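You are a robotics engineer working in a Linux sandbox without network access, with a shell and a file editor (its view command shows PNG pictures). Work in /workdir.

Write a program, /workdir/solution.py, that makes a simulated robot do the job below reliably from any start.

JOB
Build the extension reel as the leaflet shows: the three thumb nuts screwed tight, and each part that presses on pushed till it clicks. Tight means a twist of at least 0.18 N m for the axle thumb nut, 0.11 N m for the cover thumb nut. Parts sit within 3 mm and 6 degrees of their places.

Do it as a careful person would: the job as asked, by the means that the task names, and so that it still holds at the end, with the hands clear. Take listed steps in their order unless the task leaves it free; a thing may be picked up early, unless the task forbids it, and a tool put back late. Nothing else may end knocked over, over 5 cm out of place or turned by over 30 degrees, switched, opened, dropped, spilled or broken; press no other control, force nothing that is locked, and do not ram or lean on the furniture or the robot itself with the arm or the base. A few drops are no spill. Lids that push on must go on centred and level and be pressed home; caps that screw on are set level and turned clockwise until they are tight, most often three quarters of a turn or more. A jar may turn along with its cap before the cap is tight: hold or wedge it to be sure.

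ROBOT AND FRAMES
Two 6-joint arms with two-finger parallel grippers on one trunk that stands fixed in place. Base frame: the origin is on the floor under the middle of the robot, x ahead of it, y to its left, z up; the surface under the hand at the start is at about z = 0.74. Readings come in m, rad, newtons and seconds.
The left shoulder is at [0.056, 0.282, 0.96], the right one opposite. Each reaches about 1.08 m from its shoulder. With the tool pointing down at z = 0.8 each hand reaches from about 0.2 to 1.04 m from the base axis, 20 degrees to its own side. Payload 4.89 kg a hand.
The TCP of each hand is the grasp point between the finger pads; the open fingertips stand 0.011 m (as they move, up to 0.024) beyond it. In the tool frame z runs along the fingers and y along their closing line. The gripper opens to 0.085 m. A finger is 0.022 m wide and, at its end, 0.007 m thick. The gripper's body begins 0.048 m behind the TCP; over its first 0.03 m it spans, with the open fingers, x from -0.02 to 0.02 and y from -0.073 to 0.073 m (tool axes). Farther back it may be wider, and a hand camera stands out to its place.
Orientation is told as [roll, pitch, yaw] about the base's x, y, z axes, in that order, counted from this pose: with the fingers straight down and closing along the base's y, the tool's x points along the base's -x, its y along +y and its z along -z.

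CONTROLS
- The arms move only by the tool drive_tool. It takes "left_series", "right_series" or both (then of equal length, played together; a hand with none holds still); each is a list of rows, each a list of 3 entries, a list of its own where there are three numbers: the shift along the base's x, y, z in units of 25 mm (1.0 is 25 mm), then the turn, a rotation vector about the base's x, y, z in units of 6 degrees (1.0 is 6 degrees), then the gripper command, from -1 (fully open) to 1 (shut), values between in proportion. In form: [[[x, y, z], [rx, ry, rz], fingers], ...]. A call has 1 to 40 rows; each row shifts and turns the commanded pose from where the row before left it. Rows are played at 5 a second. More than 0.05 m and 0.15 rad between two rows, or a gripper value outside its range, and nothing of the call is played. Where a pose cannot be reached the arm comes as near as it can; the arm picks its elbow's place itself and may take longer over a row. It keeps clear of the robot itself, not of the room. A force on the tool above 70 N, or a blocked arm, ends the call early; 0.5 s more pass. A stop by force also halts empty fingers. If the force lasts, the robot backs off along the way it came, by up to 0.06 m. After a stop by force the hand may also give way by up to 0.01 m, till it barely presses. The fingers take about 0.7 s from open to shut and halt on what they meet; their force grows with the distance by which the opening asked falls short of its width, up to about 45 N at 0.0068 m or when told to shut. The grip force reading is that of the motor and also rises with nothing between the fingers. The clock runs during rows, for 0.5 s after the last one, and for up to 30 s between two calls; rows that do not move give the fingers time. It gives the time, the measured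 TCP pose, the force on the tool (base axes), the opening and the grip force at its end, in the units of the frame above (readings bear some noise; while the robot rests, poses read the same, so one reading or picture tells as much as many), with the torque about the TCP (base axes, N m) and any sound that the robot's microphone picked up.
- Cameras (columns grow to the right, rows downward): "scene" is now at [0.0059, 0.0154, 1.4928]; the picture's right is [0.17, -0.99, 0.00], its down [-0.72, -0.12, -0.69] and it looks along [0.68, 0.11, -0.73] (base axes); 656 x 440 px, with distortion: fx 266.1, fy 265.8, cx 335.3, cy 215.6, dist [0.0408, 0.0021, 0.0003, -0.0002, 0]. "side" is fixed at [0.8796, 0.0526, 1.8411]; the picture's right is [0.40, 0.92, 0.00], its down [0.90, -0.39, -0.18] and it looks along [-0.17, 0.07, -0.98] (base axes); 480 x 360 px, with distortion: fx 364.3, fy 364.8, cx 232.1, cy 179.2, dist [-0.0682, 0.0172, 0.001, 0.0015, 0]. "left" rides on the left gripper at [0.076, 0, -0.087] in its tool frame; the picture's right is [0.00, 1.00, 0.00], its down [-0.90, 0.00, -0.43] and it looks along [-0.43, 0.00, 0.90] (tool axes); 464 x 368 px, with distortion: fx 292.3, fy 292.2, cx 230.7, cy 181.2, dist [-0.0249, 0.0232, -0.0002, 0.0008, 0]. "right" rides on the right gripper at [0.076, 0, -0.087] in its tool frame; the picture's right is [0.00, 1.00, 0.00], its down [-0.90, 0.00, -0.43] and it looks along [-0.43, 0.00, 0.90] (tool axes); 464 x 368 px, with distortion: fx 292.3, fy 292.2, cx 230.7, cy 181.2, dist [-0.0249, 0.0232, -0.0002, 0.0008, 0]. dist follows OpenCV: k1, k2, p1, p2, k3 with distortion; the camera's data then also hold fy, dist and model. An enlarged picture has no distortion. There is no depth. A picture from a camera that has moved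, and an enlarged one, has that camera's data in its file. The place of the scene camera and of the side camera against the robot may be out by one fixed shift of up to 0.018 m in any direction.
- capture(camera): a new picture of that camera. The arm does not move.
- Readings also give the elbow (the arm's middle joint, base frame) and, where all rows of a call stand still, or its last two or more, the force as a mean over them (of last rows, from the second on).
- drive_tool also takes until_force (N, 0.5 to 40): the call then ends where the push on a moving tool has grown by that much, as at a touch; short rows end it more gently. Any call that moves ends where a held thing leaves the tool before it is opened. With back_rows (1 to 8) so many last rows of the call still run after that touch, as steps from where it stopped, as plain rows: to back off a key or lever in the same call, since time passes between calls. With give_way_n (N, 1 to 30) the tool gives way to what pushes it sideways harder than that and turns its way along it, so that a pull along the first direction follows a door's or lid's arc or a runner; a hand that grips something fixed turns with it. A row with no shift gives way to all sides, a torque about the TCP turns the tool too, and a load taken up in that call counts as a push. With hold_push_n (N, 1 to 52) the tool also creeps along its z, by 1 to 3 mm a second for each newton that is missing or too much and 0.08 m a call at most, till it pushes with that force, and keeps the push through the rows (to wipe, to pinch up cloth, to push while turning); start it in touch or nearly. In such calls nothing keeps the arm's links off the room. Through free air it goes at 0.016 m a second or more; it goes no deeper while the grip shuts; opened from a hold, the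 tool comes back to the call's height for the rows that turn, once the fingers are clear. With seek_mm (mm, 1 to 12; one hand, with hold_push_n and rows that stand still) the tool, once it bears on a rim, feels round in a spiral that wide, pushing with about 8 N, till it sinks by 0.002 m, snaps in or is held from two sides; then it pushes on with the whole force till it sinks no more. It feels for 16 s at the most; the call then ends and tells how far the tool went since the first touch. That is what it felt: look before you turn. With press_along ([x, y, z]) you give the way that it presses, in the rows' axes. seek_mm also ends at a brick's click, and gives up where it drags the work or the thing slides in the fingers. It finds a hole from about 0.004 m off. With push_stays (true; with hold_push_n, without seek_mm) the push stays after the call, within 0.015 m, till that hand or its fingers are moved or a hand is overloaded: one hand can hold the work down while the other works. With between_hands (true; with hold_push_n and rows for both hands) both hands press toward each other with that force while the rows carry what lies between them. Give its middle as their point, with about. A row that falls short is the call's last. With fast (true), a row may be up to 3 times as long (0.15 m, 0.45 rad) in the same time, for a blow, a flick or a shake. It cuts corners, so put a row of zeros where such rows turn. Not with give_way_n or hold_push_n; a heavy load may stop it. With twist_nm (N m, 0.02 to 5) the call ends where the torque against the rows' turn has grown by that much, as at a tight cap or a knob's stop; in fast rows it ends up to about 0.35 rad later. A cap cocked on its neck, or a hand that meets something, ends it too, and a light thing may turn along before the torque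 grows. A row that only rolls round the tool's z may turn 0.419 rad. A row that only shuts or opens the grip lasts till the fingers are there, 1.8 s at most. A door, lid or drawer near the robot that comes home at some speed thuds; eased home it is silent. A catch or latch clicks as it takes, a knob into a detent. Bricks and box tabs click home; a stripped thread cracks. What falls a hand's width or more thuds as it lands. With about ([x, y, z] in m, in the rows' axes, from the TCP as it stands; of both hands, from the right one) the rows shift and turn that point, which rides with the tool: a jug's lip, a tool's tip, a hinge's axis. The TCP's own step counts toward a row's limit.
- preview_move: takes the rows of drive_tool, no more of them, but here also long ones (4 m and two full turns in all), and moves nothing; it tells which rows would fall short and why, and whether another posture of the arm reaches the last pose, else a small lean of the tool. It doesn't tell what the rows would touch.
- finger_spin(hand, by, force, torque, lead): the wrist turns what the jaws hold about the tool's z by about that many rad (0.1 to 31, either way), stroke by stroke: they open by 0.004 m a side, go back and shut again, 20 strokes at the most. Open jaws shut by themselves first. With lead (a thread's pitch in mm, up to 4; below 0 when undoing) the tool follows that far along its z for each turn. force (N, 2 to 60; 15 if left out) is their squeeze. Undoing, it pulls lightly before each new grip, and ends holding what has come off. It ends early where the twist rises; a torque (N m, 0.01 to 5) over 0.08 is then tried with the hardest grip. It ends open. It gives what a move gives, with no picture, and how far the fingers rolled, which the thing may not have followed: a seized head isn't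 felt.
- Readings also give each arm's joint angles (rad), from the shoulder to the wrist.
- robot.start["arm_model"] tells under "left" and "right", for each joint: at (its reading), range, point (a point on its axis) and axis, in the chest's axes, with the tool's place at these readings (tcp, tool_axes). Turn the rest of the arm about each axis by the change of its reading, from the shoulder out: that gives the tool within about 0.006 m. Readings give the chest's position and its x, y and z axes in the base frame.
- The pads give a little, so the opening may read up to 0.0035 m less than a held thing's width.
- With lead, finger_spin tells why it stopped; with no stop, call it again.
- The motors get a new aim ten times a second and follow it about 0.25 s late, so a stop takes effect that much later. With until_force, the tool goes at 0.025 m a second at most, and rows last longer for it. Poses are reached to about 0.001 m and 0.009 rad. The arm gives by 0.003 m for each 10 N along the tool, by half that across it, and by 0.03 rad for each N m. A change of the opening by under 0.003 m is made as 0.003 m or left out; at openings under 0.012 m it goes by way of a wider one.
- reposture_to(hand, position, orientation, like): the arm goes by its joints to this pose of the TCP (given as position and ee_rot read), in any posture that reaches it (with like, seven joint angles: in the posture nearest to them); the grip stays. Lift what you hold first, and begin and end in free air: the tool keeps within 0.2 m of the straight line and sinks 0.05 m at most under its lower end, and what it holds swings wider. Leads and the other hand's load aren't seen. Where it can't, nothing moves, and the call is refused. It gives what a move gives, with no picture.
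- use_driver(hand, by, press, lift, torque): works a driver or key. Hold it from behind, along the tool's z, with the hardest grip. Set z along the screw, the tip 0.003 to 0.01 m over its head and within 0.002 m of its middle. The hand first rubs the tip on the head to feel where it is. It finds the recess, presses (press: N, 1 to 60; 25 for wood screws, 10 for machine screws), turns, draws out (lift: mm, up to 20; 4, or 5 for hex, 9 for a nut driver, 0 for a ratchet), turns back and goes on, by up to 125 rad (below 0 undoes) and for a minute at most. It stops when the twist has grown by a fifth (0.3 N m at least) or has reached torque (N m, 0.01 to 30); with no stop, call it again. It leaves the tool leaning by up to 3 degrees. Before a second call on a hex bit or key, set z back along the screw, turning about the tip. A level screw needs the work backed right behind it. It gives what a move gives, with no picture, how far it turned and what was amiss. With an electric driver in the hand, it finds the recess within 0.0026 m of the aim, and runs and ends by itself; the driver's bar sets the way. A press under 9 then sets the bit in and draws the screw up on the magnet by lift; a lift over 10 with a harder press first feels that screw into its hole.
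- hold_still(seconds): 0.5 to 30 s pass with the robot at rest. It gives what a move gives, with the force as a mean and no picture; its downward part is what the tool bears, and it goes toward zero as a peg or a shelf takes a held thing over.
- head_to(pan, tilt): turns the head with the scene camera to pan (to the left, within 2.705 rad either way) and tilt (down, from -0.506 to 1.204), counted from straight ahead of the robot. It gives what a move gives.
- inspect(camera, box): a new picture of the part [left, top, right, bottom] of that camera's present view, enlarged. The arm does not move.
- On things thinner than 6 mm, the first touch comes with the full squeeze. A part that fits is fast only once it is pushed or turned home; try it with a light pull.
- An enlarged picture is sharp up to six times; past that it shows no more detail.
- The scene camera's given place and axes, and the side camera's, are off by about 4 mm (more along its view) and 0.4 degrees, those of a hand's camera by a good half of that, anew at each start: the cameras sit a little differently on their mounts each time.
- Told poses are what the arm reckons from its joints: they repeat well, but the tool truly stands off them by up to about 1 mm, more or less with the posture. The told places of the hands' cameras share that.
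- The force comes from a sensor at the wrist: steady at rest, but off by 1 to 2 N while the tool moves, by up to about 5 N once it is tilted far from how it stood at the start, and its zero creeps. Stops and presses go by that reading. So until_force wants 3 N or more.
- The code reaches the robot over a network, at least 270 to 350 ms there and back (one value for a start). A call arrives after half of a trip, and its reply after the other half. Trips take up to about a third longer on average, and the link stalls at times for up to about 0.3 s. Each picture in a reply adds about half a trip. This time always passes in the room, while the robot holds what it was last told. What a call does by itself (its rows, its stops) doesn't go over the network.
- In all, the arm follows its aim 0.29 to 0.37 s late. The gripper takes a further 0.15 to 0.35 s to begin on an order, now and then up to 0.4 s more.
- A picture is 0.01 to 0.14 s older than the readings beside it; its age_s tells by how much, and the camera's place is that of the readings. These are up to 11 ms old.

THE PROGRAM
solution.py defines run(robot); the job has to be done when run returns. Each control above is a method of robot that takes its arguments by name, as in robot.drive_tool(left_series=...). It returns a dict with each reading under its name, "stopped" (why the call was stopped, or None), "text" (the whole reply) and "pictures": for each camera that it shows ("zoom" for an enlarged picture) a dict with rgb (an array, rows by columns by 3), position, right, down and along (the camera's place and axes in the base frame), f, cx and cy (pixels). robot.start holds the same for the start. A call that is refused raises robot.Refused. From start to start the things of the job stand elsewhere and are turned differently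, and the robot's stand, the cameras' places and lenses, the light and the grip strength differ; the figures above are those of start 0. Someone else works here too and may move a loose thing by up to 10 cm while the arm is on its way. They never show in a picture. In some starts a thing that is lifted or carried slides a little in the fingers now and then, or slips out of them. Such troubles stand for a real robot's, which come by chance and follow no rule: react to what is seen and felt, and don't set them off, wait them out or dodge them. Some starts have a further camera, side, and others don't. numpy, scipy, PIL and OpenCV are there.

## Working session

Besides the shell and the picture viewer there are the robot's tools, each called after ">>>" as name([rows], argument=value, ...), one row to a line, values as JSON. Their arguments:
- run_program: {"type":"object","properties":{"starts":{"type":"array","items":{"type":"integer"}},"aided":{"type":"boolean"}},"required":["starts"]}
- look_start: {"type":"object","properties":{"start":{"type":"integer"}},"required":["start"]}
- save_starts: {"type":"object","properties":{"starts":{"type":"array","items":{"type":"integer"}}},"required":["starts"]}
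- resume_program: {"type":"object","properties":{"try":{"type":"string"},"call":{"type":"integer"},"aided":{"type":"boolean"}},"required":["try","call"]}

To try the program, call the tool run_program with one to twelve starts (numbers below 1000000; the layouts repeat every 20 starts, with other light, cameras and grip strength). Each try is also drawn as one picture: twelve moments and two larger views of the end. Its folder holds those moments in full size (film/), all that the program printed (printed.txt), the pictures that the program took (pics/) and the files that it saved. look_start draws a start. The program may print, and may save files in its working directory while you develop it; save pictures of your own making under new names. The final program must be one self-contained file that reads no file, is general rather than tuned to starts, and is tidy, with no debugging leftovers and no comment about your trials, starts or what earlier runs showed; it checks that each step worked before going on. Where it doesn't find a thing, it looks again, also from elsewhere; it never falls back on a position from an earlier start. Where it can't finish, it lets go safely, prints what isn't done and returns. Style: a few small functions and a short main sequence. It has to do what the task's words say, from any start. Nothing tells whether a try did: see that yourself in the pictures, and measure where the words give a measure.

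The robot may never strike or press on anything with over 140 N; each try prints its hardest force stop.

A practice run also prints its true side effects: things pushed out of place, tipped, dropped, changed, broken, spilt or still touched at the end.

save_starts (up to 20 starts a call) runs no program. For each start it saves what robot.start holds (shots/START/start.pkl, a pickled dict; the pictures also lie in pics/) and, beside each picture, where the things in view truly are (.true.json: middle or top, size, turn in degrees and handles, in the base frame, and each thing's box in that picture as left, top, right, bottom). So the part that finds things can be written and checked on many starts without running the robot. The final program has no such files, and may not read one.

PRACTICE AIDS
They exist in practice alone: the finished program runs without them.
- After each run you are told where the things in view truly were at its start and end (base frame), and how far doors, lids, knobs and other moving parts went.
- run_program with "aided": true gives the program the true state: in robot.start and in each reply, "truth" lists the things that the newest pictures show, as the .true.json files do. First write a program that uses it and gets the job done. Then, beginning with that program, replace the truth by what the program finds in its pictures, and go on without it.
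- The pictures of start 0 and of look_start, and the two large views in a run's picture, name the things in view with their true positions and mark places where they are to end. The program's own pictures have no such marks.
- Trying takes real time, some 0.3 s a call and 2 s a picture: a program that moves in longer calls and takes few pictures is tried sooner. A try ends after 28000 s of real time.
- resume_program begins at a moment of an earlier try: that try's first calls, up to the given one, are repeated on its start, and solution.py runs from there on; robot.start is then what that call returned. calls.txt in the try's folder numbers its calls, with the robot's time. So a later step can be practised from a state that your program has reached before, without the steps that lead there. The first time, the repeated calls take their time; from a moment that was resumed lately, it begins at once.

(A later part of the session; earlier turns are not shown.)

```bash
cd /workdir; ls; ls dev; wc -l dev/p*.py; cat dev/p1_geom.py dev/p2_kin.py
```

```text
a.png
b.png
c.png
dev
m.png
m2.png
o0.txt
o1.txt
pics
runs
shots
solution.py
start0
tab.py
tab.txt
tab2.py
arm0.py
base0.py
build.py
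cal.pkl
collect.py
core.py
devlib.py
exp1.py
exp2.py
exp3.py
exp4.py
exp5.py
fits0.pkl
fits1.pkl
kin_test.py
lab.py
m1.py
m10.py
m2.py
m3.pkl
m3.py
m4.pkl
m4.py
m5.pkl
m5.py
m6.pkl
m6.py
m7.py
m8.py
m9.py
measure.py
mont.py
n.sh
off.py
ortho.py
p1_geom.py
p2_kin.py
p3_vision.py
p4_parts.py
p5_world.py
p6_arm.py
p7_plan.py
p8_bench.py
p9_work.py
places.pkl
rec.py
show.py
snaps.py
t.py
t1.py
t2.py
t3.py
t4.py
t5.py
t6.py
t7.py
t8.py
t9.py
  178 dev/p1_geom.py
   41 dev/p2_kin.py
  147 dev/p3_vision.py
  134 dev/p4_parts.py
  113 dev/p5_world.py
  170 dev/p6_arm.py
  115 dev/p7_plan.py
  211 dev/p8_bench.py
  285 dev/p9_work.py
 1394 total
"""Builds the extension reel: finds each part by its edges, stands it up if it lies, and fits it."""
import functools
import itertools
from dataclasses import dataclass

import cv2
import numpy as np
from scipy.ndimage import gaussian_filter
from scipy.spatial import ConvexHull

MM = 1e-3
X, Y, Z = np.eye(3)
DOWN = np.diag([-1.0, 1.0, -1.0])


# ---------------------------------------------------------------- poses

def unit(v):
    return np.asarray(v, float) / (np.linalg.norm(v) + 1e-12)


def turn(vector):
    return cv2.Rodrigues(np.asarray(vector, float))[0]


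def turn_vector(rotation):
    return cv2.Rodrigues(np.ascontiguousarray(rotation))[0].ravel()


def turn_onto(a, b):
    """The least rotation that takes direction a to direction b."""
    axis = np.cross(a, b)
    if np.linalg.norm(axis) < 1e-9:
        return np.eye(3) if np.dot(a, b) > 0 else turn(np.pi * unit(np.cross(a, [0.6, 0.7, 0.4])))
    return turn(unit(axis) * np.arctan2(np.linalg.norm(axis), np.dot(a, b)))


def pose(place=(0, 0, 0), rotation=np.eye(3)):
    result = np.eye(4)
    result[:3, :3], result[:3, 3] = rotation, place
    return result


def inverse(p):
    return pose(-p[:3, :3].T @ p[:3, 3], p[:3, :3].T)


def moved(p, points):
    return np.asarray(points) @ p[:3, :3].T + p[:3, 3]


def shifted(p, by):
    return pose(p[:3, 3] + by, p[:3, :3])


def nudged(p, step):
    """Pose p after a shift (first three numbers) and a turn about its own origin (last three)."""
    return pose(p[:3, 3] + step[:3], turn(step[3:6]) @ p[:3, :3])


def difference(a, b):
    """The step that nudges pose b into pose a."""
    return np.r_[a[:3, 3] - b[:3, 3], turn_vector(a[:3, :3] @ b[:3, :3].T)]


def tilt_of(p):
    return np.degrees(np.arccos(np.clip(p[2, 2], -1, 1)))


def yaw_of(p):
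    return np.arctan2(p[1, 0] - p[0, 1], p[0, 0] + p[1, 1])


def levelled(p):
    return pose(p[:3, 3], turn(Z * yaw_of(p)))


# ---------------------------------------------------------------- shapes (given in mm)

def ring(radius, z, at=(0, 0)):
    angles = np.linspace(0, 2 * np.pi, 96 if radius > 25 else 48 if radius > 5 else 24, endpoint=False)
    radius *= 1 + (np.pi / len(angles)) ** 2 / 3
    return np.c_[at[0] + radius * np.cos(angles), at[1] + radius * np.sin(angles), np.full(len(angles), z)] * MM


def lathe(*profile, at=(0, 0)):
    return np.vstack([ring(radius, z, at) for radius, z in profile])


def rounded(radius, z, fillet):
    """The profile of a top edge at (radius, z) that is rounded off."""
    return [(radius - fillet * (1 - np.cos(a)), z - fillet * (1 - np.sin(a))) for a in np.linspace(0, np.pi / 2, 5)]


def oblong(length, width, z, at=(0, 0)):
    return np.array([(at[0] + a * length / 2, at[1] + b * width / 2, z)
                     for a, b in ((1, 1), (-1, 1), (-1, -1), (1, -1))]) * MM


def block(length, width, foot, top, at=(0, 0), fillet=0.0, chamfer=0.0):
    corners = np.array(list(itertools.product((-1, 1), repeat=3)))
    ball = [unit(v) for v in itertools.product((0, 1, 2), repeat=3) if 2 in v]
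    cuts = [fillet * (1 - v) for v in ball] if fillet else chamfer * (1 - np.eye(3)) if chamfer else [0]
    half = np.array([length, width, top - foot]) / 2
    return (np.vstack([corners * (half - cut) for cut in cuts]) + [*at, (foot + top) / 2]) * MM


def tube(inner, outer, foot, top):
    """A round wall, as convex pieces."""
    walls = np.stack([ring(radius, z) for radius in (inner, outer) for z in (foot, top)])
    return [walls[:, np.arange(k, k + 7, 3) % 96].reshape(-1, 3) for k in range(0, 96, 6)]


def on_side(line, x):
    """A flat line set upright on the face at x."""
    return np.c_[np.full(len(line), x * MM), line[:, 0] * np.sign(x), line[:, 1]]


def on_foot(line):
    return line[::-1]


def faces_of(points):
    planes = ConvexHull(points).equations
    return planes[np.unique(np.round(planes, 4), axis=0, return_index=True)[1]]


def crosses(faces, eye, points, slack=0.15 * MM):
    """Whether the line of sight from the eye to each point passes through a convex solid."""
    start = faces[:, :3] @ eye + faces[:, 3] + slack
    slope = (points - eye) @ faces[:, :3].T + 1e-12
    hit = -start / slope
    enter = np.where(slope < 0, hit, 0).max(1)
    leave = np.where(slope > 0, hit, 1).min(1)
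    return enter < leave


class Shape:
    """Convex solids whose outlines show, closed lines (holes, rims) that show from their open side,
    and further convex bulk that only takes up room."""

    def __init__(self, solids=(), lines=(), bulk=()):
        self.solids, self.lines, self.body = list(solids), list(lines), [*solids, *bulk]
        self.faces = [faces_of(solid) for solid in self.body]
        self.points = np.vstack([*solids, *lines])
        self.middle = (self.points.min(0) + self.points.max(0)) / 2
        self.radius = np.linalg.norm(self.points - self.middle, axis=1).max()

    def edges(self, eye, spacing):
        """Points on the edges that show from the eye (own frame), and the edges' directions there."""
        sight = turn_onto(unit(self.middle - eye), Z)
        found = []
        for index, solid in enumerate(self.solids):
            seen = (solid - eye) @ sight.T
            outline = solid[cv2.convexHull((seen[:, :2] / seen[:, 2:]).astype(np.float32), returnPoints=False).ravel()]
            found.append((*along(outline, spacing), index))
        for line in self.lines:
            if np.cross(line[1] - line[0], line[2] - line[1]) @ (eye - line[0]) > 0:
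                found.append((*along(line, spacing), -1))
        points, ways = (np.vstack([f[k] for f in found] + [np.zeros((0, 3))]) for k in (0, 1))
        owner = np.concatenate([np.full(len(f[0]), f[2]) for f in found] + [[]])
        shows = np.ones(len(points), bool)
        for index, faces in enumerate(self.faces):
            other = shows & (owner != index)
            shows[other] = ~crosses(faces, eye, points[other])
        return points[shows], ways[shows]


def along(loop, spacing):
    steps = np.roll(loop, -1, axis=0) - loop
    lengths = np.linalg.norm(steps, axis=1) + 1e-12
    ends = np.cumsum(lengths)
    count = max(4, int(ends[-1] / spacing))
    at = (np.arange(count) + 0.5) * ends[-1] / count
    index = np.searchsorted(ends, at)
    ways = steps[index] / lengths[index, None]
    return loop[index] + ways * (at - ends[index] + lengths[index])[:, None], ways


# ---------------------------------------------------------------- the arms' geometry

PAN_AXIS = np.array([0.06, 0.42, 0.96])
UPPER_ARM, FOREARM, SIDESTEP, WRIST, HAND = 0.425, 0.392, 0.134, 0.100, 0.242
JOINT_LOW = np.array([-1.3, -0.9, 0.30, -0.9, 0.30, -2.95])
JOINT_HIGH = np.array([1.6, 1.6, 2.65, 4.0, 2.84, 2.95])
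CAMERA = pose([0.0757, 0, -0.0863], turn(Y * -0.4451) @ turn(Z * np.pi / 2))
MIRROR = {"left": np.eye(4), "right": np.diag([1.0, -1.0, 1.0, 1.0])}


def posture(side, hands):
    """For a stack of hand poses: joint angles (NaN where out of reach), and points along the arm."""
    hands = MIRROR[side] @ np.reshape(hands, (-1, 4, 4)) @ MIRROR[side]
    fingers = hands[:, :3, 2]
    knuckle = hands[:, :3, 3] - HAND * fingers - PAN_AXIS
    with np.errstate(invalid="ignore"):
        pan = -np.arctan2(knuckle[:, 1], knuckle[:, 0]) - np.arcsin(SIDESTEP / np.hypot(*knuckle[:, :2].T))
        ahead, aside = np.c_[np.cos(pan), -np.sin(pan), 0 * pan], np.c_[np.sin(pan), np.cos(pan), 0 * pan]
        link = np.cross(fingers, aside)
        link /= np.linalg.norm(link, axis=1)[:, None]
        wrist = knuckle - WRIST * link
        out, up = (wrist * ahead).sum(1), wrist[:, 2]
        elbow = np.arccos((out ** 2 + up ** 2 - UPPER_ARM ** 2 - FOREARM ** 2) / (2 * UPPER_ARM * FOREARM))
    lift = np.arctan2(out, up) - np.arctan2(FOREARM * np.sin(elbow), UPPER_ARM + FOREARM * np.cos(elbow))
    pitch = lift + elbow - np.arctan2(-link[:, 2], (link * ahead).sum(1))
    lean = np.arccos(-(fingers * aside).sum(1))
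    roll = np.arctan2(-(hands[:, :3, 1] * link).sum(1), -(hands[:, :3, 0] * link).sum(1))
    angles = np.c_[pan, lift, elbow, pitch, lean, roll]
    angles[~((angles > JOINT_LOW) & (angles < JOINT_HIGH)).all(1)] = np.nan
    bend = UPPER_ARM * (np.sin(lift)[:, None] * ahead + np.cos(lift)[:, None] * Z)
    motor = wrist + SIDESTEP * aside
    bones = np.stack([bend, (bend + motor) / 2, motor, wrist, knuckle, knuckle + 0.07 * fingers], axis=1)
    return angles, (bones + PAN_AXIS) * MIRROR[side].diagonal()[:3]


def hand_rotation(side, angles):
    pan, lift, elbow, pitch, lean, roll = angles
    rotation = turn(-Z * pan) @ turn(Y * (lift + elbow - pitch)) @ turn(X * (lean - np.pi / 2)) @ turn(Z * roll) @ DOWN
    return MIRROR[side][:3, :3] @ rotation @ MIRROR[side][:3, :3]
```

```bash
cd /workdir; cat dev/p3_vision.py dev/p4_parts.py
```

```text
# ---------------------------------------------------------------- seeing

class View:
    """An undistorted picture, its camera, and the convex things that stand in its way."""

    def __init__(self, picture, mount=np.eye(4)):
        u, _, v = np.linalg.svd(np.array([picture[key] for key in ("right", "down", "along")], float).T)
        self.told = pose(picture["position"], u @ v)
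        self.camera = self.told @ mount
        self.f, self.centre = picture["f"], np.array([picture["cx"], picture["cy"]])
        self.image = cv2.GaussianBlur(picture["rgb"].astype(np.float32), (0, 0), 0.7)
        self.size = np.array(self.image.shape[1::-1])
        self.screens, self.slopes = [], {}

    def project(self, points):
        seen = moved(inverse(self.camera), points)
        return seen[..., :2] / seen[..., 2:] * self.f + self.centre

    def scale(self, point):
        """Pixels per metre at a point."""
        return self.f / moved(inverse(self.camera), point)[2]

    def shows(self, points):
        pixels = self.project(points)
        clear = ((pixels > 3) & (pixels < self.size - 4)).all(1)
        for faces in self.screens:
            clear[clear] = ~crosses(faces, self.camera[:3, 3], points[clear])
        return clear

    def outline(self, shape, p, gap=5):
        """The shape's visible edge points at pose p, about gap pixels apart: places, pixels and normals."""
        points, ways = shape.edges(moved(inverse(p), self.camera[:3, 3]), gap / self.scale(moved(p, shape.middle)))
        points, ahead = moved(p, points), moved(p, points + ways * 1e-4)
        clear = self.shows(points)
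        pixels = self.project(points[clear])
        normals = (self.project(ahead[clear]) - pixels)[:, ::-1] * [1, -1]
        return points[clear], pixels, normals / (np.linalg.norm(normals, axis=1)[:, None] + 1e-12)

    def directions(self, shrink):
        """The picture's edge directions as (cos, sin) of twice their angle, fading where edges are faint."""
        if shrink not in self.slopes:
            small = cv2.resize(np.sqrt(self.image + 4), None, fx=1 / shrink, fy=1 / shrink, interpolation=cv2.INTER_AREA)
            gy, gx = np.gradient(cv2.GaussianBlur(small, (0, 0), 0.6), axis=(0, 1))
            xx, yy, xy = (gx * gx).sum(2), (gy * gy).sum(2), (gx * gy).sum(2)
            field = np.dstack([xx - yy, 2 * xy]) / (xx + yy + 6 * np.median(xx + yy) + 0.004)[..., None]
            self.slopes[shrink] = cv2.GaussianBlur(field, (0, 0), 0.6)
        return self.slopes[shrink]

    def agreement(self, pixels, normals, shrink, reach=0):
        """How well the picture's edges follow these edge points, summed, for all shifts within reach."""
        field = np.pad(self.directions(shrink), ((reach + 1,) * 2, (reach + 1,) * 2, (0, 0)))
        windows = np.lib.stride_tricks.sliding_window_view(field, (2 * reach + 1,) * 2, axis=(0, 1))
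        column, row = np.round((pixels + 0.5) / shrink + 0.5).astype(int).T
        doubled = np.c_[normals[:, 0] ** 2 - normals[:, 1] ** 2, 2 * normals[:, 0] * normals[:, 1]]
        return np.tensordot(doubled.astype(np.float32), windows[row, column], 2)

    def nearest_edges(self, pixels, normals, reach):
        """How far the picture's edge lies from each point along its normal, and how distinct it is."""
        offsets = np.arange(-reach - 2, reach + 2.1, 0.5)
        profile = 0
        for aside in (-2.4, -1.2, 0, 1.2, 2.4):
            at = (pixels + aside * normals[:, ::-1] * [1, -1])[:, None] + offsets[:, None] * normals[:, None]
            profile += cv2.remap(self.image, at.astype(np.float32), None, cv2.INTER_LINEAR, None, cv2.BORDER_REPLICATE) / 5
        slope = np.linalg.norm(profile[:, 4:] - profile[:, :-4], axis=2)
        before, here, after, offsets = slope[:, :-2], slope[:, 1:-1], slope[:, 2:], offsets[3:-3]
        merit = (here >= before) * (here > after) * np.sqrt(here) * np.exp(-0.8 * (offsets / reach) ** 2)
        best = np.arange(len(pixels)), merit.argmax(1)
        a, b, c, found = before[best], here[best], after[best], merit[best] > 0
        return offsets[best[1]] + found * 0.25 * (a - c) / np.minimum(a - 2 * b + c, -1e-6), found * b / (b + 6)


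def edge_equations(shape, p, view, reach, snap):
    """Linear equations for a step of the pose (6 columns) and of the camera on its mount (6 more)."""
    points, pixels, normals = view.outline(shape, p)
    if len(points) < 4:
        return np.zeros((0, 12)), np.zeros(0), np.zeros(0)
    scale, jump = view.scale(points.mean(0)), np.zeros(2)
    if snap:
        cells = int(snap * scale / 2) + 1
        votes = view.agreement(pixels, normals, 2, cells)
        jump = 2.0 * (np.array(np.unravel_index(votes.argmax(), votes.shape))[::-1] - cells)
    span = max(2, round(reach * scale))
    offsets, weights = view.nearest_edges(pixels + jump, normals, span)
    seen = moved(inverse(view.camera), points)
    local = np.c_[normals, -(normals * seen[:, :2]).sum(1) / seen[:, 2]] * view.f / seen[:, 2:]
    pull = local @ view.camera[:3, :3].T
    rows = np.c_[pull, np.cross(points - p[:3, 3], pull), -local, -np.cross(seen, local)]
    return rows / span, (offsets + normals @ jump) / span, weights


def refine(shape, p, views, freedom, reaches=(2, 1.2, 0.7, 0.4, 0.25), snap=0.0, calibrate=False):
    """Moves pose p till the shape's edges lie on the pictures' edges; freedom is the covariance of p.

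    With calibrate, the views' camera is also moved on its mount."""
    start, stiffness = p, np.zeros((12, 12))
    stiffness[:6, :6] = np.linalg.inv(freedom)
    stiffness[6:, 6:] = np.diag(1 / np.repeat([0.003, 0.006], 3) ** 2 if calibrate else np.full(6, 1e16))
    for index, reach in enumerate(reaches):
        blocks = [edge_equations(shape, p, view, reach * MM, snap * (index == 0)) for view in views]
        rows, offsets, weights = (np.concatenate(column) for column in zip(*blocks))
        mount = difference(inverse(views[0].told) @ views[0].camera, np.eye(4))
        back, step, trust = np.r_[difference(start, p), -mount * calibrate], np.zeros(12), weights
        for _ in range(5):
            step = np.linalg.solve(rows.T @ (rows * trust[:, None]) + stiffness, rows.T @ (trust * offsets) + stiffness @ back)
            trust = weights / (1 + ((offsets - rows @ step) / 0.25) ** 2)
        p = nudged(p, step)
        for view in views if calibrate else ():
            view.camera = view.camera @ nudged(np.eye(4), step[6:])
    return p


def freedom(shift, angle, axes=np.eye(3)):
    """A pose's covariance from its spread along (mm) and about (degrees) three axes."""
    spread = np.r_[np.ones(3) * shift * MM, np.radians(np.ones(3) * angle)]
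    frame = np.kron(np.eye(2), axes)
    return frame @ np.diag(spread ** 2) @ frame.T


def support(shape, p, views):
    """The share of the shape's edges that the pictures bear out, and a score that also grows with their length."""
    votes, count = 0.0, 0
    for view in views:
        _, pixels, normals = view.outline(shape, p, 3)
        votes, count = votes + view.agreement(pixels, normals, 2).sum(), count + len(pixels)
    return votes / (count + 10), votes - 0.25 * count


def guess(shape, rotations, middle, views, across, heights):
    """The rotation, and the place near this middle, that suit the pictures best."""
    cell = across / 12
    steps = np.arange(-across, across + cell / 2, cell)
    shifts = np.stack(np.meshgrid(steps, steps, np.arange(-heights, heights + cell / 2, cell)), -1).reshape(-1, 3)
    layouts = []
    for view in views:
        shrink = max(1, round(cell * view.scale(middle)))
        cells = np.round((view.project(middle + shifts) - view.project(middle)) / shrink).astype(int)
        layouts.append((view, shrink, np.abs(cells).max(), cells))
    found = []
    for rotation in rotations:
        p, total = pose(middle - rotation @ shape.middle, rotation), 0
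        for view, shrink, reach, cells in layouts:
            _, pixels, normals = view.outline(shape, p, 2.5 * shrink)
            total += view.agreement(pixels, normals, shrink, reach)[cells[:, 1] + reach, cells[:, 0] + reach] - 0.15 * len(pixels)
        found.append((total.max(), shifted(p, shifts[total.argmax()])))
    return max(found, key=lambda entry: entry[0])[1]


# ---------------------------------------------------------------- the kit
# A part's frame sits in the middle of its foot, with z up, x toward the handle and y to the left, as built.

STUDS = ((56, 0), (-56, 0))
SHAPES = {
    "shell": Shape(
        [lathe((8, 8.5), (8, 35.1), (7, 36.1)), lathe((3.95, 36.1), (3.95, 50.3), (3, 51.6)),
         block(25.8, 32.6, 0, 21.7, (-102.9, 0)), *[block(52.4, 19, 0, 22.8, (110.2, y)) for y in (45, -45)]],
        [ring(3, 51.6), ring(7, 36.1), ring(92.8, 52.8), ring(88.6, 52.8), oblong(12.7, 22.7, 21.7, (-104.5, 0)),
         *[oblong(9.7, 9.7, 23.5, (124, y)) for y in (45, -45)]],
        [*tube(88.8, 92.8, 0, 52.8), lathe((90, 0), (90, 8.5))]),
    "bearing bush": Shape(
        [lathe((19, 0), (19, 2.5)), lathe((12.95, 2.5), (12.95, 25.1), (11.6, 26.7))],
        [ring(8.4, 26.7), on_foot(ring(8.4, 0))]),
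    "reel drum": Shape(
        [lathe((85, 0), (85, 2.4)), lathe((17.5, 2.4), (17.5, 22.4)),
         *[lathe((2.47, 40.9), (2.47, 55.6), (1.5, 57), at=at) for at in STUDS]],
        [ring(57.4, 40.9), ring(53.85, 40.9), ring(13.5, 22.4), *[ring(1.5, 57, at) for at in STUDS]],
        tube(53.9, 57.4, 2.4, 40.9)),
    "axle washer": Shape([lathe((15.5, 0), (15.5, 1.8))], [ring(4.3, 1.8), on_foot(ring(4.3, 0))]),
    "axle thumb nut": Shape(
        [lathe((12.5, 0), (12.5, 4)), lathe((15.25, 4), (15.25, 12.5), (14.1, 14))],
        [ring(4.3, 14), on_foot(ring(4.3, 0)), on_foot(ring(12.5, 0))]),
    "carrying handle": Shape(
        [block(20, 114, 15, 35, fillet=5), *[block(8.9, 8.9, 0, 15, (0, y)) for y in (45, -45)]]),
    "lead guide": Shape(
        [block(12, 22, 0, 40, fillet=2)], [on_side(ring(4.65, 0, (0, 27)), x) for x in (6, -6)]),
    "drum cover": Shape(
        [lathe((93.6, 0), (93.6, 3), (92.1, 4.5)), lathe((4, 4.5), (4, 20.2), (3, 21), at=(0, -70)),
         block(54.2, 54.2, 4.5, 20, chamfer=0.8), block(22.6, 26.7, 4.5, 14, (0, 66.2), chamfer=0.8)],
        [*[ring(3.15, 4.5, at) for at in STUDS], oblong(46.7, 46.7, 20), oblong(16.7, 20.7, 14, (0, 66.2)),
         ring(3, 21, (0, -70))]),
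    "cover thumb nut": Shape(
        [lathe((8, 0), (8, 4)), lathe((9.93, 4), (9.93, 22.4), (9, 24))],
        [ring(2.78, 24), ring(9, 24), on_foot(ring(2.78, 0)), on_foot(ring(8, 0))]),
    "thermal cutout": Shape([block(16, 20, 0, 22, fillet=1.8), lathe((3, 22), (3, 28), (2, 29))]),
    "reset button": Shape([lathe((7, 0), *rounded(7, 12.4, 2))], [on_foot(ring(3.3, 0))]),
    "crank grip": Shape(
        [lathe((9.4, 0), (9.4, 17.3)), lathe((9.4, 17.3), (10.9, 21), *rounded(10.9, 30.7, 4))], [on_foot(ring(4.3, 0))]),
    "socket module": Shape(
        [block(46, 46, 0, 28, fillet=2.5)],
        [oblong(8.7, 4.7, 28, (11.1, 0)), oblong(4.7, 7.1, 28, (-11.1, 11.1)), oblong(4.7, 7.1, 28, (-11.1, -11.1))]),
    "board": Shape(
        [block(300, 800, -12, 0), block(26, 62, 0, 18, (-110, -320)), block(46, 8, 0, 8, (35, 357))], [],
        [block(1200, 100, -12, 900, (0, -730)), block(250, 300, -12, 60, (375, 510)), block(250, 300, -12, 60, (375, -530))]),
    "leaflet": Shape(
        [], [np.array([(0, 210, 4), (0, -210, 4), (150, -210, 264), (150, 210, 264)]) * MM],
        [block(195 - x, 420, 0, (x + 10) * 1.76, (97.5 + x / 2, 0)) for x in range(0, 150, 10)]),
}
AXLE_TOP = np.array([0, 0, 51.6]) * MM
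WHITE, GREY, BLACK, ORANGE = (0.5, 0.03, -0.05), (0.2, 0.02, 0), (-0.9, 0.03, -0.02), (-0.3, 0.72, -0.3)
BLUE, BRASS, RED = (-0.2, -0.35, 0.41), (-0.4, 0.24, -0.72), (-0.4, 1.0, -0.1)
PALE = WHITE, GREY


@dataclass(frozen=True)
class Part:
    """How a part looks, is held and is fitted; lengths are in mm."""
    tint: tuple          # log brightness, red and blue against the board's grey
    alike: int           # in how many turns about its z it fits the same
    widths: tuple        # across x and across y where the pads bear; 0 where they may not
    zone: tuple          # the heights between which the pads bear
    floor: float         # the lowest that the fingertips may reach
    base: str            # what it goes onto
    seat: tuple          # where its foot ends there
    entry: float         # how far above the seat it first meets something
    finish: str          # "lay", "press" or "screw"
    pitch: float = 0.0
    twist: float = 0.0


ROUND = 24
PARTS = {
    "bearing bush": Part(WHITE, ROUND, (0, 26), (6, 25), 4.5, "shell", (0, 0, 8.5), 27.6, "lay"),
    "reel drum": Part(ORANGE, 2, (0, 35), (8, 22), 7, "shell", (0, 0, 12), 23.2, "lay"),
    "axle washer": Part(WHITE, ROUND, (0, 31), (0, 1.8), -1.5, "shell", (0, 0, 36.1), 15.5, "lay"),
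    "axle thumb nut": Part(BLUE, ROUND, (0, 30.5), (4.5, 12.5), 0, "shell", (0, 0, 37.9), 13.7, "screw", 1.25, 0.18),
    "carrying handle": Part(BLACK, 2, (20, 0), (20, 30), 15, "shell", (124, 0, 8.5), 15, "press"),
    "lead guide": Part(GREY, 2, (12, 22), (2, 38), 0, "shell", (-104.5, 0, 8), 13.7, "press"),
    "drum cover": Part(ORANGE, 1, (54.2, 54.2), (9, 19), 7.5, "reel drum", (0, 0, 41), 16, "lay"),
    "cover thumb nut 1": Part(BRASS, ROUND, (0, 19.9), (13, 22), 0, "reel drum", (56, 0, 45.5), 11.5, "screw", 0.8, 0.11),
    "cover thumb nut 2": Part(BRASS, ROUND, (0, 19.9), (13, 22), 0, "reel drum", (-56, 0, 45.5), 11.5, "screw", 0.8, 0.11),
    "thermal cutout": Part(BLACK, 2, (16, 20), (2, 20), 0, "drum cover", (0, 66.2, 4.5), 9.5, "press"),
    "reset button": Part(RED, ROUND, (0, 14), (1, 10), -7.5, "thermal cutout", (0, 0, 22), 7, "press"),
    "crank grip": Part(BLACK, ROUND, (0, 21.8), (19, 27), 0, "drum cover", (0, -70, 4.5), 16.5, "press"),
    "socket module": Part(WHITE, 1, (46, 46), (3, 26), 0, "drum cover", (0, 0, 4.5), 15.5, "press"),
}
FACES = {"up": np.eye(3), "broad": turn(Y * np.pi / 2), "narrow": turn(X * np.pi / 2), "down": turn(Y * np.pi)}


def shape_of(name):
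    return SHAPES[name.rstrip(" 12")]


def kin_of(name):
    """The parts that colour alone does not tell from this one."""
    return [other for other, part in PARTS.items() if part.tint == PARTS[name].tint or {part.tint, PARTS[name].tint} == {*PALE}]


def resting_rotations(name):
    """The ways in which a loose part may stand, lie or lean, each turned to all sides."""
    if PARTS[name].tint == ORANGE:
        return [[turn(Z * angle) for angle in np.radians(np.arange(0, 360, 5))]]
    yaws = [turn(Z * angle) for angle in np.radians(np.arange(0, 360, 15))]
    if PARTS[name].alike != ROUND:
        leans = [np.eye(3), *[turn(0.33 * way) for way in (X, -X, Y, -Y)]]
        return [[yaw @ lean @ face for yaw in yaws] for face in FACES.values() for lean in leans]
    return [[FACES["up"]], [FACES["down"]], *[[yaw @ turn(Y * tilt) for yaw in yaws] for tilt in np.radians(np.arange(18, 170, 18))]]


def best_fits(shape, poses, views, reaches, count=1):
    fits = [refine(shape, p, views, freedom(3, 10), reaches) for p in poses]
    return sorted(fits, key=lambda p: -support(shape, p, views)[1])[:count]


def pin_down(name, p, views):
    """The exact pose of a part that is about at p, or turned over there."""
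    shape, turns = shape_of(name), [0 * Z, X, Y, Z, Z / 2, -Z / 2]
    flips = [turn(vector * np.pi) for vector in turns[:{ROUND: 2, 2: 3, 1: 6}[PARTS[name].alike]]]
    p = best_fits(shape, [p @ pose(shape.middle - flip @ shape.middle, flip) for flip in flips], views, (2, 1.2, 0.7, 0.4, 0.25))[0]
    if name == "axle washer" and tilt_of(p) > 90:
        p = p @ pose(2 * shape.middle, flips[1])
    flat = refine(shape, levelled(p), views, freedom(2, (0.01, 0.01, 3)), (0.7, 0.4, 0.25)) if tilt_of(p) < 4 else p
    return flat if support(shape, flat, views)[1] > 0.95 * support(shape, p, views)[1] else p


def recognise(name, views, spot, across):
    """The pose near the spot in which the part suits the pictures best."""
    shape, size = shape_of(name), across / 12 / MM
    tries = [guess(shape, group, spot, views, across, 0.012) for group in resting_rotations(name)]
    tries = best_fits(shape, tries, views, (2 * size, 1.2 * size, 0.7 * size), 3)
    return pin_down(name, best_fits(shape, tries, views, (1.2, 0.7, 0.4))[0], views)
```

```bash
cd /workdir; cat dev/p5_world.py dev/p6_arm.py
```

```text
# ---------------------------------------------------------------- the room to move in

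CELL, CORNER = 2 * MM, np.array([-0.2, -1.2])
BOARD_THICKNESS = 12 * MM


def fingertip(width):
    """How far the fingertips stand beyond the TCP at an opening."""
    return np.sqrt(0.05715 ** 2 - (width / 2 - 0.006) ** 2) - 0.033


def gripper_boxes(width):
    """The gripper as boxes in the tool frame: pads, their backs and their links first, then the body and camera."""
    half, tip = width / 2 / MM, fingertip(width) / MM
    fingers = [(22, 7, tip - 38, tip, half + 3.5), (16, 7, tip - 38, tip - 6, half + 10), (28, 32, tip - 58, tip - 38, half + 14)]
    return [*[block(*box, (0, side * y)) for *box, y in fingers for side in (1, -1)],
            block(40, 146, -100, -62), block(40, 40, -100, -48), block(93, 80, -150, -80, (-6.5, 0)),
            block(40, 32, -115, -80, (82, 0))]


def skin(points, gap):
    """Points on the surface of the box that bounds these."""
    axes = [np.linspace(a, b, int(np.ceil((b - a) / gap)) + 1) for a, b in zip(points.min(0), points.max(0))]
    grid = np.stack(np.meshgrid(*axes), -1).reshape(-1, 3)
    return grid[((grid == grid.min(0)) | (grid == grid.max(0))).any(1)]


class Terrain:
    """The heights of all that stands on the table."""

    def __init__(self, places, table):
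        self.table = table
        self.heights = np.full((1200, 850), table, np.float32)
        bodies = [moved(p, solid) for name, p in places.items() for solid in shape_of(name).body]
        for solid in sorted(bodies, key=lambda points: points[:, 2].max()):
            outline = cv2.convexHull(np.round((solid[:, :2] - CORNER) / CELL * 16).astype(np.int32))
            cv2.fillConvexPoly(self.heights, outline, float(solid[:, 2].max()), shift=4)
        self.widened = {0: self.heights}

    def height(self, points, margin=0):
        """The greatest height within a margin (in cells) of each point."""
        if margin not in self.widened:
            self.widened[margin] = cv2.dilate(self.heights, np.ones((2 * margin + 1,) * 2))
        column, row = np.moveaxis(np.round(np.nan_to_num(points[..., :2] - CORNER) / CELL).astype(int), -1, 0)
        return self.widened[margin][row.clip(0, 1199), column.clip(0, 849)]

    def gap(self, poses, points, margin):
        """For each pose, the least height of these points over the terrain."""
        gaps = [np.zeros(0)]
        for first in range(0, len(poses), 500):
            some = poses[first:first + 500]
            placed = points @ some[:, :3, :3].transpose(0, 2, 1) + some[:, None, :3, 3]
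            gaps.append((placed[..., 2] - self.height(placed, margin)).min(1))
        return np.concatenate(gaps)

    def clearance(self, side, hands, width, margin=1):
        """For each hand pose, the gripper's least height over the terrain; -1 where the arm cannot be there."""
        hands = np.reshape(hands, (-1, 4, 4))
        angles, bones = posture(side, hands)
        fits = ~np.isnan(angles).any(1) & (bones[..., 2] - 0.065 > self.height(bones, 42)).all(1)
        boxes, result = gripper_boxes(width), np.full(len(hands), -1.0)
        fingers = np.vstack([skin(box, 6 * MM) for box in boxes[:4]])
        body = np.vstack([skin(box, 18 * MM) for box in boxes[4:]])
        result[fits] = np.minimum(self.gap(hands[fits], fingers, margin), self.gap(hands[fits], body, margin + 4) - 3 * MM)
        return result

    def in_sight(self, eyes, targets):
        rays = targets[..., None, :] + (eyes - targets)[..., None, :] * np.linspace(0.2, 1, 30)[:, None] ** 2
        return (rays[..., 2] > self.height(rays)).all(-1)


class Chart:
    """The colours of the work place seen from above, for telling where a part may lie."""

    def __init__(self, places, terrain, views):
        self.points = moved(places["board"], np.mgrid[-0.19:0.3:CELL, -0.6:0.6:CELL, :1].transpose(3, 1, 2, 0)[0])
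        self.points[..., 2] = terrain.height(self.points)
        self.board = np.abs(self.points[..., 2] - places["board"][2, 3]) < MM
        above, layers = self.points + 6 * MM * Z, []
        for view in views:
            seen = view.shows(above.reshape(-1, 3)).reshape(self.board.shape)
            seen[seen] = terrain.in_sight(view.camera[:3, 3], above[seen])
            logs = cv2.remap(np.log(view.image + 8), view.project(above).astype(np.float32), None, cv2.INTER_LINEAR)
            tints = np.dstack([logs.mean(2), logs[..., 0] - logs[..., 1], logs[..., 2] - logs[..., 1]])
            grey = seen & self.board & (np.abs(tints[..., 1]) < 0.2)
            if grey.sum() > 500:
                layers.append(np.where(seen[..., None], tints - np.median(tints[grey], axis=0), np.nan))
        self.tints = np.array(layers)

    def under(self, places, names, over=0.0):
        return Terrain({name: places[name] for name in names if name in places}, 0).height(self.points, 4) > over

    def contrast(self, places):
        """How much each point of the bare board differs in brightness from the board around it."""
        bare = self.board & ~self.under(places, PARTS) & (np.abs(self.tints[..., 2]) < 0.15)
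        light = np.nan_to_num(self.tints[..., 0])
        sums, counts = (gaussian_filter(layers, (0, 10, 10)) for layers in (light * bare, 1.0 * bare))
        return np.where(self.board, 1 - np.exp(-((light - sums / (counts + 1e-6)) / 0.15) ** 2), 1)

    def spots(self, name, places):
        """Yields the spots that look most like the part, leaving out those that known things account for."""
        tint, radius = PARTS[name].tint, shape_of(name).radius
        spread = np.array([0.25 if tint in PALE else 0.5, 0.13, 0.13])
        likeness = np.exp(-0.5 * (((self.tints - tint) / spread) ** 2).sum(-1)) * (self.contrast(places) if tint in PALE else 1)
        likeness = np.nansum(likeness, axis=0) / np.isfinite(likeness).sum(0).clip(1)
        likeness *= ~self.under(places, ["leaflet", *kin_of(name), *["shell"] * (tint == BLACK)])
        likeness *= ~self.under(places, ["board"], places["board"][2, 3] + 0.04)
        blobs = gaussian_filter(likeness, radius / CELL / 2) - gaussian_filter(likeness, radius / CELL * 1.5)
        while blobs.max() > 0.03:
            spot = self.points[np.unravel_index(blobs.argmax(), blobs.shape)]
            blobs[np.linalg.norm(self.points[..., :2] - spot[:2], axis=2) < max(radius, 0.02)] = 0
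            yield spot


# ---------------------------------------------------------------- one arm

OPEN = 0.085
REST = np.zeros(6)
DETOUR = np.array([2 * MM, 2 * MM, 3 * MM, 0.02, 0.02, 0.02])


class Trouble(Exception):
    """A step did not work out."""


@functools.cache
def hull_points(name):
    points = shape_of(name).points
    outer, faces = skin(points, 8 * MM), faces_of(points)
    return np.vstack([points[::2], outer[(outer @ faces[:, :3].T + faces[:, 3]).max(1) < 3 * MM]])


class Arm:
    def __init__(self, robot, side):
        self.robot, self.side, self.reading = robot, side, robot.start
        self.opening = OPEN
        self.mount = np.eye(4)      # how the camera sits against where it is told to be
        self.skew = np.zeros(6)     # from the told TCP to the one that goes with the told camera
        self.load = None            # the name of the part in the fingers
        self.held = np.eye(4)       # and its pose in the tool frame
        self.home = pose([0.45, 0.5, 1.05] if side == "left" else [0.42, -0.33, 1.05], DOWN)
        picture = robot.start["pictures"][side]
        self.lens = picture["f"], np.array([picture["cx"], picture["cy"]]), np.array(picture["rgb"].shape[1::-1])

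    def read(self, name):
        return np.array(self.reading[f"{self.side}_{name}"])

    @property
    def hand(self):
        roll, pitch, yaw = self.read("ee_rot")
        return nudged(pose(self.read("position"), turn(Z * yaw) @ turn(Y * pitch) @ turn(X * roll) @ DOWN), self.skew)

    @property
    def width(self):
        return float(self.read("grip_width"))

    def play(self, steps, **options):
        """Plays steps (shift and turn in the base frame); returns why they were stopped, if they were."""
        grip = float(np.clip(1 - 2 * self.opening / OPEN, -1, 1))
        rows = [[(step[:3] / 0.025).tolist(), (step[3:] / np.radians(6)).tolist(), grip] for step in steps]
        for first in range(0, len(rows), 40):
            self.reading = self.robot.drive_tool(**{f"{self.side}_series": rows[first:first + 40]}, **options)
            if self.reading["stopped"]:
                break
        return self.reading["stopped"]

    def way(self, start, goal, stride):
        """Poses on the straight line from start to goal, turning as the joints would."""
        first, last = posture(self.side, [start, goal])[0]
        swing = np.linalg.norm(difference(goal, start)[3:])
        by_joints = not np.isnan(first + last).any() and np.abs(last - first).max() > 0.3
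        if by_joints:
            swing = max(np.linalg.norm(turn_vector(hand_rotation(self.side, first + (last - first) * (t + 0.1))
                                                   @ hand_rotation(self.side, first + (last - first) * t).T))
                        for t in (0, 0.3, 0.6, 0.9)) * 10
        count = int(max(np.linalg.norm(goal[:3, 3] - start[:3, 3]) / stride, swing / 0.135)) + 1
        poses = [nudged(start, difference(goal, start) * k / count) for k in range(1, count)]
        for k, p in enumerate(poses if by_joints else (), 1):
            p[:3, :3] = hand_rotation(self.side, first + (last - first) * k / count)
        return [*poses, goal]

    def move(self, *goals):
        """Goes straight through the goals."""
        poses = [self.hand]
        for goal in goals:
            poses += [*self.way(poses[-1], goal, 0.03 if self.load else 0.045), goal]
        stopped = self.play([difference(b, a) for a, b in zip(poses, poses[1:])])
        if stopped:
            raise Trouble(f"the {self.side} arm was {stopped}")

    def shift(self, by, stride=0.015, **options):
        """Shifts the hand without turning it; tells whether it was stopped."""
        count = int(np.linalg.norm(by) / stride) + 1
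        return bool(self.play([np.r_[by / count, 0, 0, 0]] * count, **options))

    def feel(self, by, force, stride=3 * MM):
        """Shifts the hand slowly; tells whether it met something on the way."""
        return self.shift(by, stride, until_force=force)

    def push(self, force, rows=6, **options):
        """Presses straight down with a force."""
        return self.play([REST] * rows, hold_push_n=force, press_along=[0, 0, -1], **options)

    def settle(self, goal):
        """Takes out what is left of the way to the goal, by a detour since the joints do not follow tiny steps."""
        for _ in range(4):
            error = difference(goal, self.hand)
            note('settle', error[:3] * 1e3, np.degrees(error[3:])) # DEV
            if np.linalg.norm(error[:2]) < 0.25 * MM and np.linalg.norm(error[3:]) < 0.006:
                return
            self.move(nudged(goal, DETOUR), goal)

    def room(self, terrain, hands):
        """The clearance that gripper and load have in passing through these poses."""
        hands = np.reshape(hands, (-1, 4, 4))
        gaps = terrain.clearance(self.side, hands, max(self.width, self.opening), 4)
        return np.minimum(gaps, terrain.gap(hands, moved(self.held, hull_points(self.load)), 4)) if self.load else gaps

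    def travel(self, terrain, goal):
        """Goes to the goal over all that stands in between."""
        start = self.hand
        needed = min(0.025, self.room(terrain, [start, goal]).min() - 2 * MM)
        for lift, pull in sorted(itertools.product((0, 0.03, 0.06, 0.1, 0.16), (0, 0.04, 0.1, 0.2)), key=sum):
            level = max(start[2, 3], goal[2, 3]) + lift
            stops = [shifted(p, [-pull, 0, level - p[2, 3]]) for p in (start, goal)] if lift or pull else []
            poses = [p for a, b in zip([start, *stops], [*stops, goal]) for p in self.way(a, b, 0.01)]
            if self.room(terrain, poses).min() >= max(needed, -0.5):
                return self.move(*stops, goal)
        raise Trouble(f"the {self.side} arm found no free way")

    def fingers(self, opening):
        self.opening = float(np.clip(opening, 0, OPEN))
        self.play([REST])

    def look(self, target, radius):
        """A picture of what lies within the radius of the target."""
        f, centre, size = self.lens
        seen = moved(inverse(self.hand @ CAMERA @ self.mount), target)
        half = np.minimum(max(f * radius / seen[2], size[1] / 12) * size / size[1], size / 2)
        middle = np.clip(seen[:2] / seen[2] * f + centre, half, size - half)
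        box = np.round(np.r_[middle - half, middle + half]).astype(int).tolist()
        view = View(self.robot.inspect(camera=self.side, box=box)["pictures"]["zoom"], self.mount)
        self.skew = self.skew + difference(view.told @ inverse(CAMERA), self.hand)
        view.screens = view.fingers = [faces_of(moved(self.hand, box)) for box in gripper_boxes(self.width)[:6]]
        return view

    def vantages(self, terrain, target, aim):
        """Free hand poses that have the target at the aim (tool frame), what each costs, and their lines of sight."""
        away = unit((target - MIRROR[self.side][:3, :3] @ PAN_AXIS) * [1, 1, 0])
        leans = [np.cross(away, Z) * angle for angle in (0, 0.15, 0.3, 0.5, 0.7, -0.25)] + [0.3 * away, -0.3 * away]
        rotations = [turn(lean) @ turn(Z * yaw) @ DOWN for lean in leans for yaw in np.radians(np.arange(0, 360, 22.5))]
        options = np.array([pose(target - rotation @ aim * far, rotation) for far in (1, 1.6) for rotation in rotations])
        options = options[(self.room(terrain, options) > 0.018) & np.isfinite(posture(self.side, options + pose(5 * MM * away) - pose())[0][:, 0])]
        if not len(options):
            raise Trouble(f"the {self.side} arm cannot look at {np.round(target, 2)}")
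        eyes = (options @ CAMERA)[:, :3, 3]
        costs = 2 * ~terrain.in_sight(eyes, target) + 0.04 * posture(self.side, options)[0][:, 5] ** 2
        costs += 8 * np.linalg.norm(options[:, :3, 3] - target, axis=1)
        return options, costs, (eyes - target) / np.linalg.norm(eyes - target, axis=1)[:, None]

    def survey(self, terrain, sights, height):
        """Pictures of each sight (a point and a radius) from two sides, if possible by a mere half turn of the wrist."""
        self.opening = OPEN
        options, costs, rays = self.vantages(terrain, np.mean([point for point, _ in sights], axis=0), height * Z)
        fingers = options[:, :3, 2]
        costs += 1.5 * np.linalg.norm(fingers + Z, axis=1)
        totals = costs + costs[:, None] + np.linalg.norm(fingers - fingers[:, None], axis=2)
        totals -= 5 * np.linalg.norm(rays - rays[:, None], axis=2).clip(0, 0.95)
        pair, views = options[list(np.unravel_index(totals.argmin(), totals.shape))], []
        rolls = posture(self.side, [self.hand, *pair])[0][:, 5]
        for vantage in pair[np.argsort(np.abs(rolls[1:] - rolls[0]))]:
            self.travel(terrain, vantage)
            views += [self.look(point, radius) for point, radius in sights]
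        return views

    def look_down(self, terrain, target):
        """A wide, steep picture from high above the target."""
        self.opening = OPEN
        options, costs, rays = self.vantages(terrain, target, np.array([-0.046, 0, 0.274]))
        costs += 0.2 * np.abs(posture(self.side, options)[0][:, 5]) - 2.5 * rays[:, 2]
        self.travel(terrain, options[costs.argmin()])
        return self.look(target, 1.0)
```

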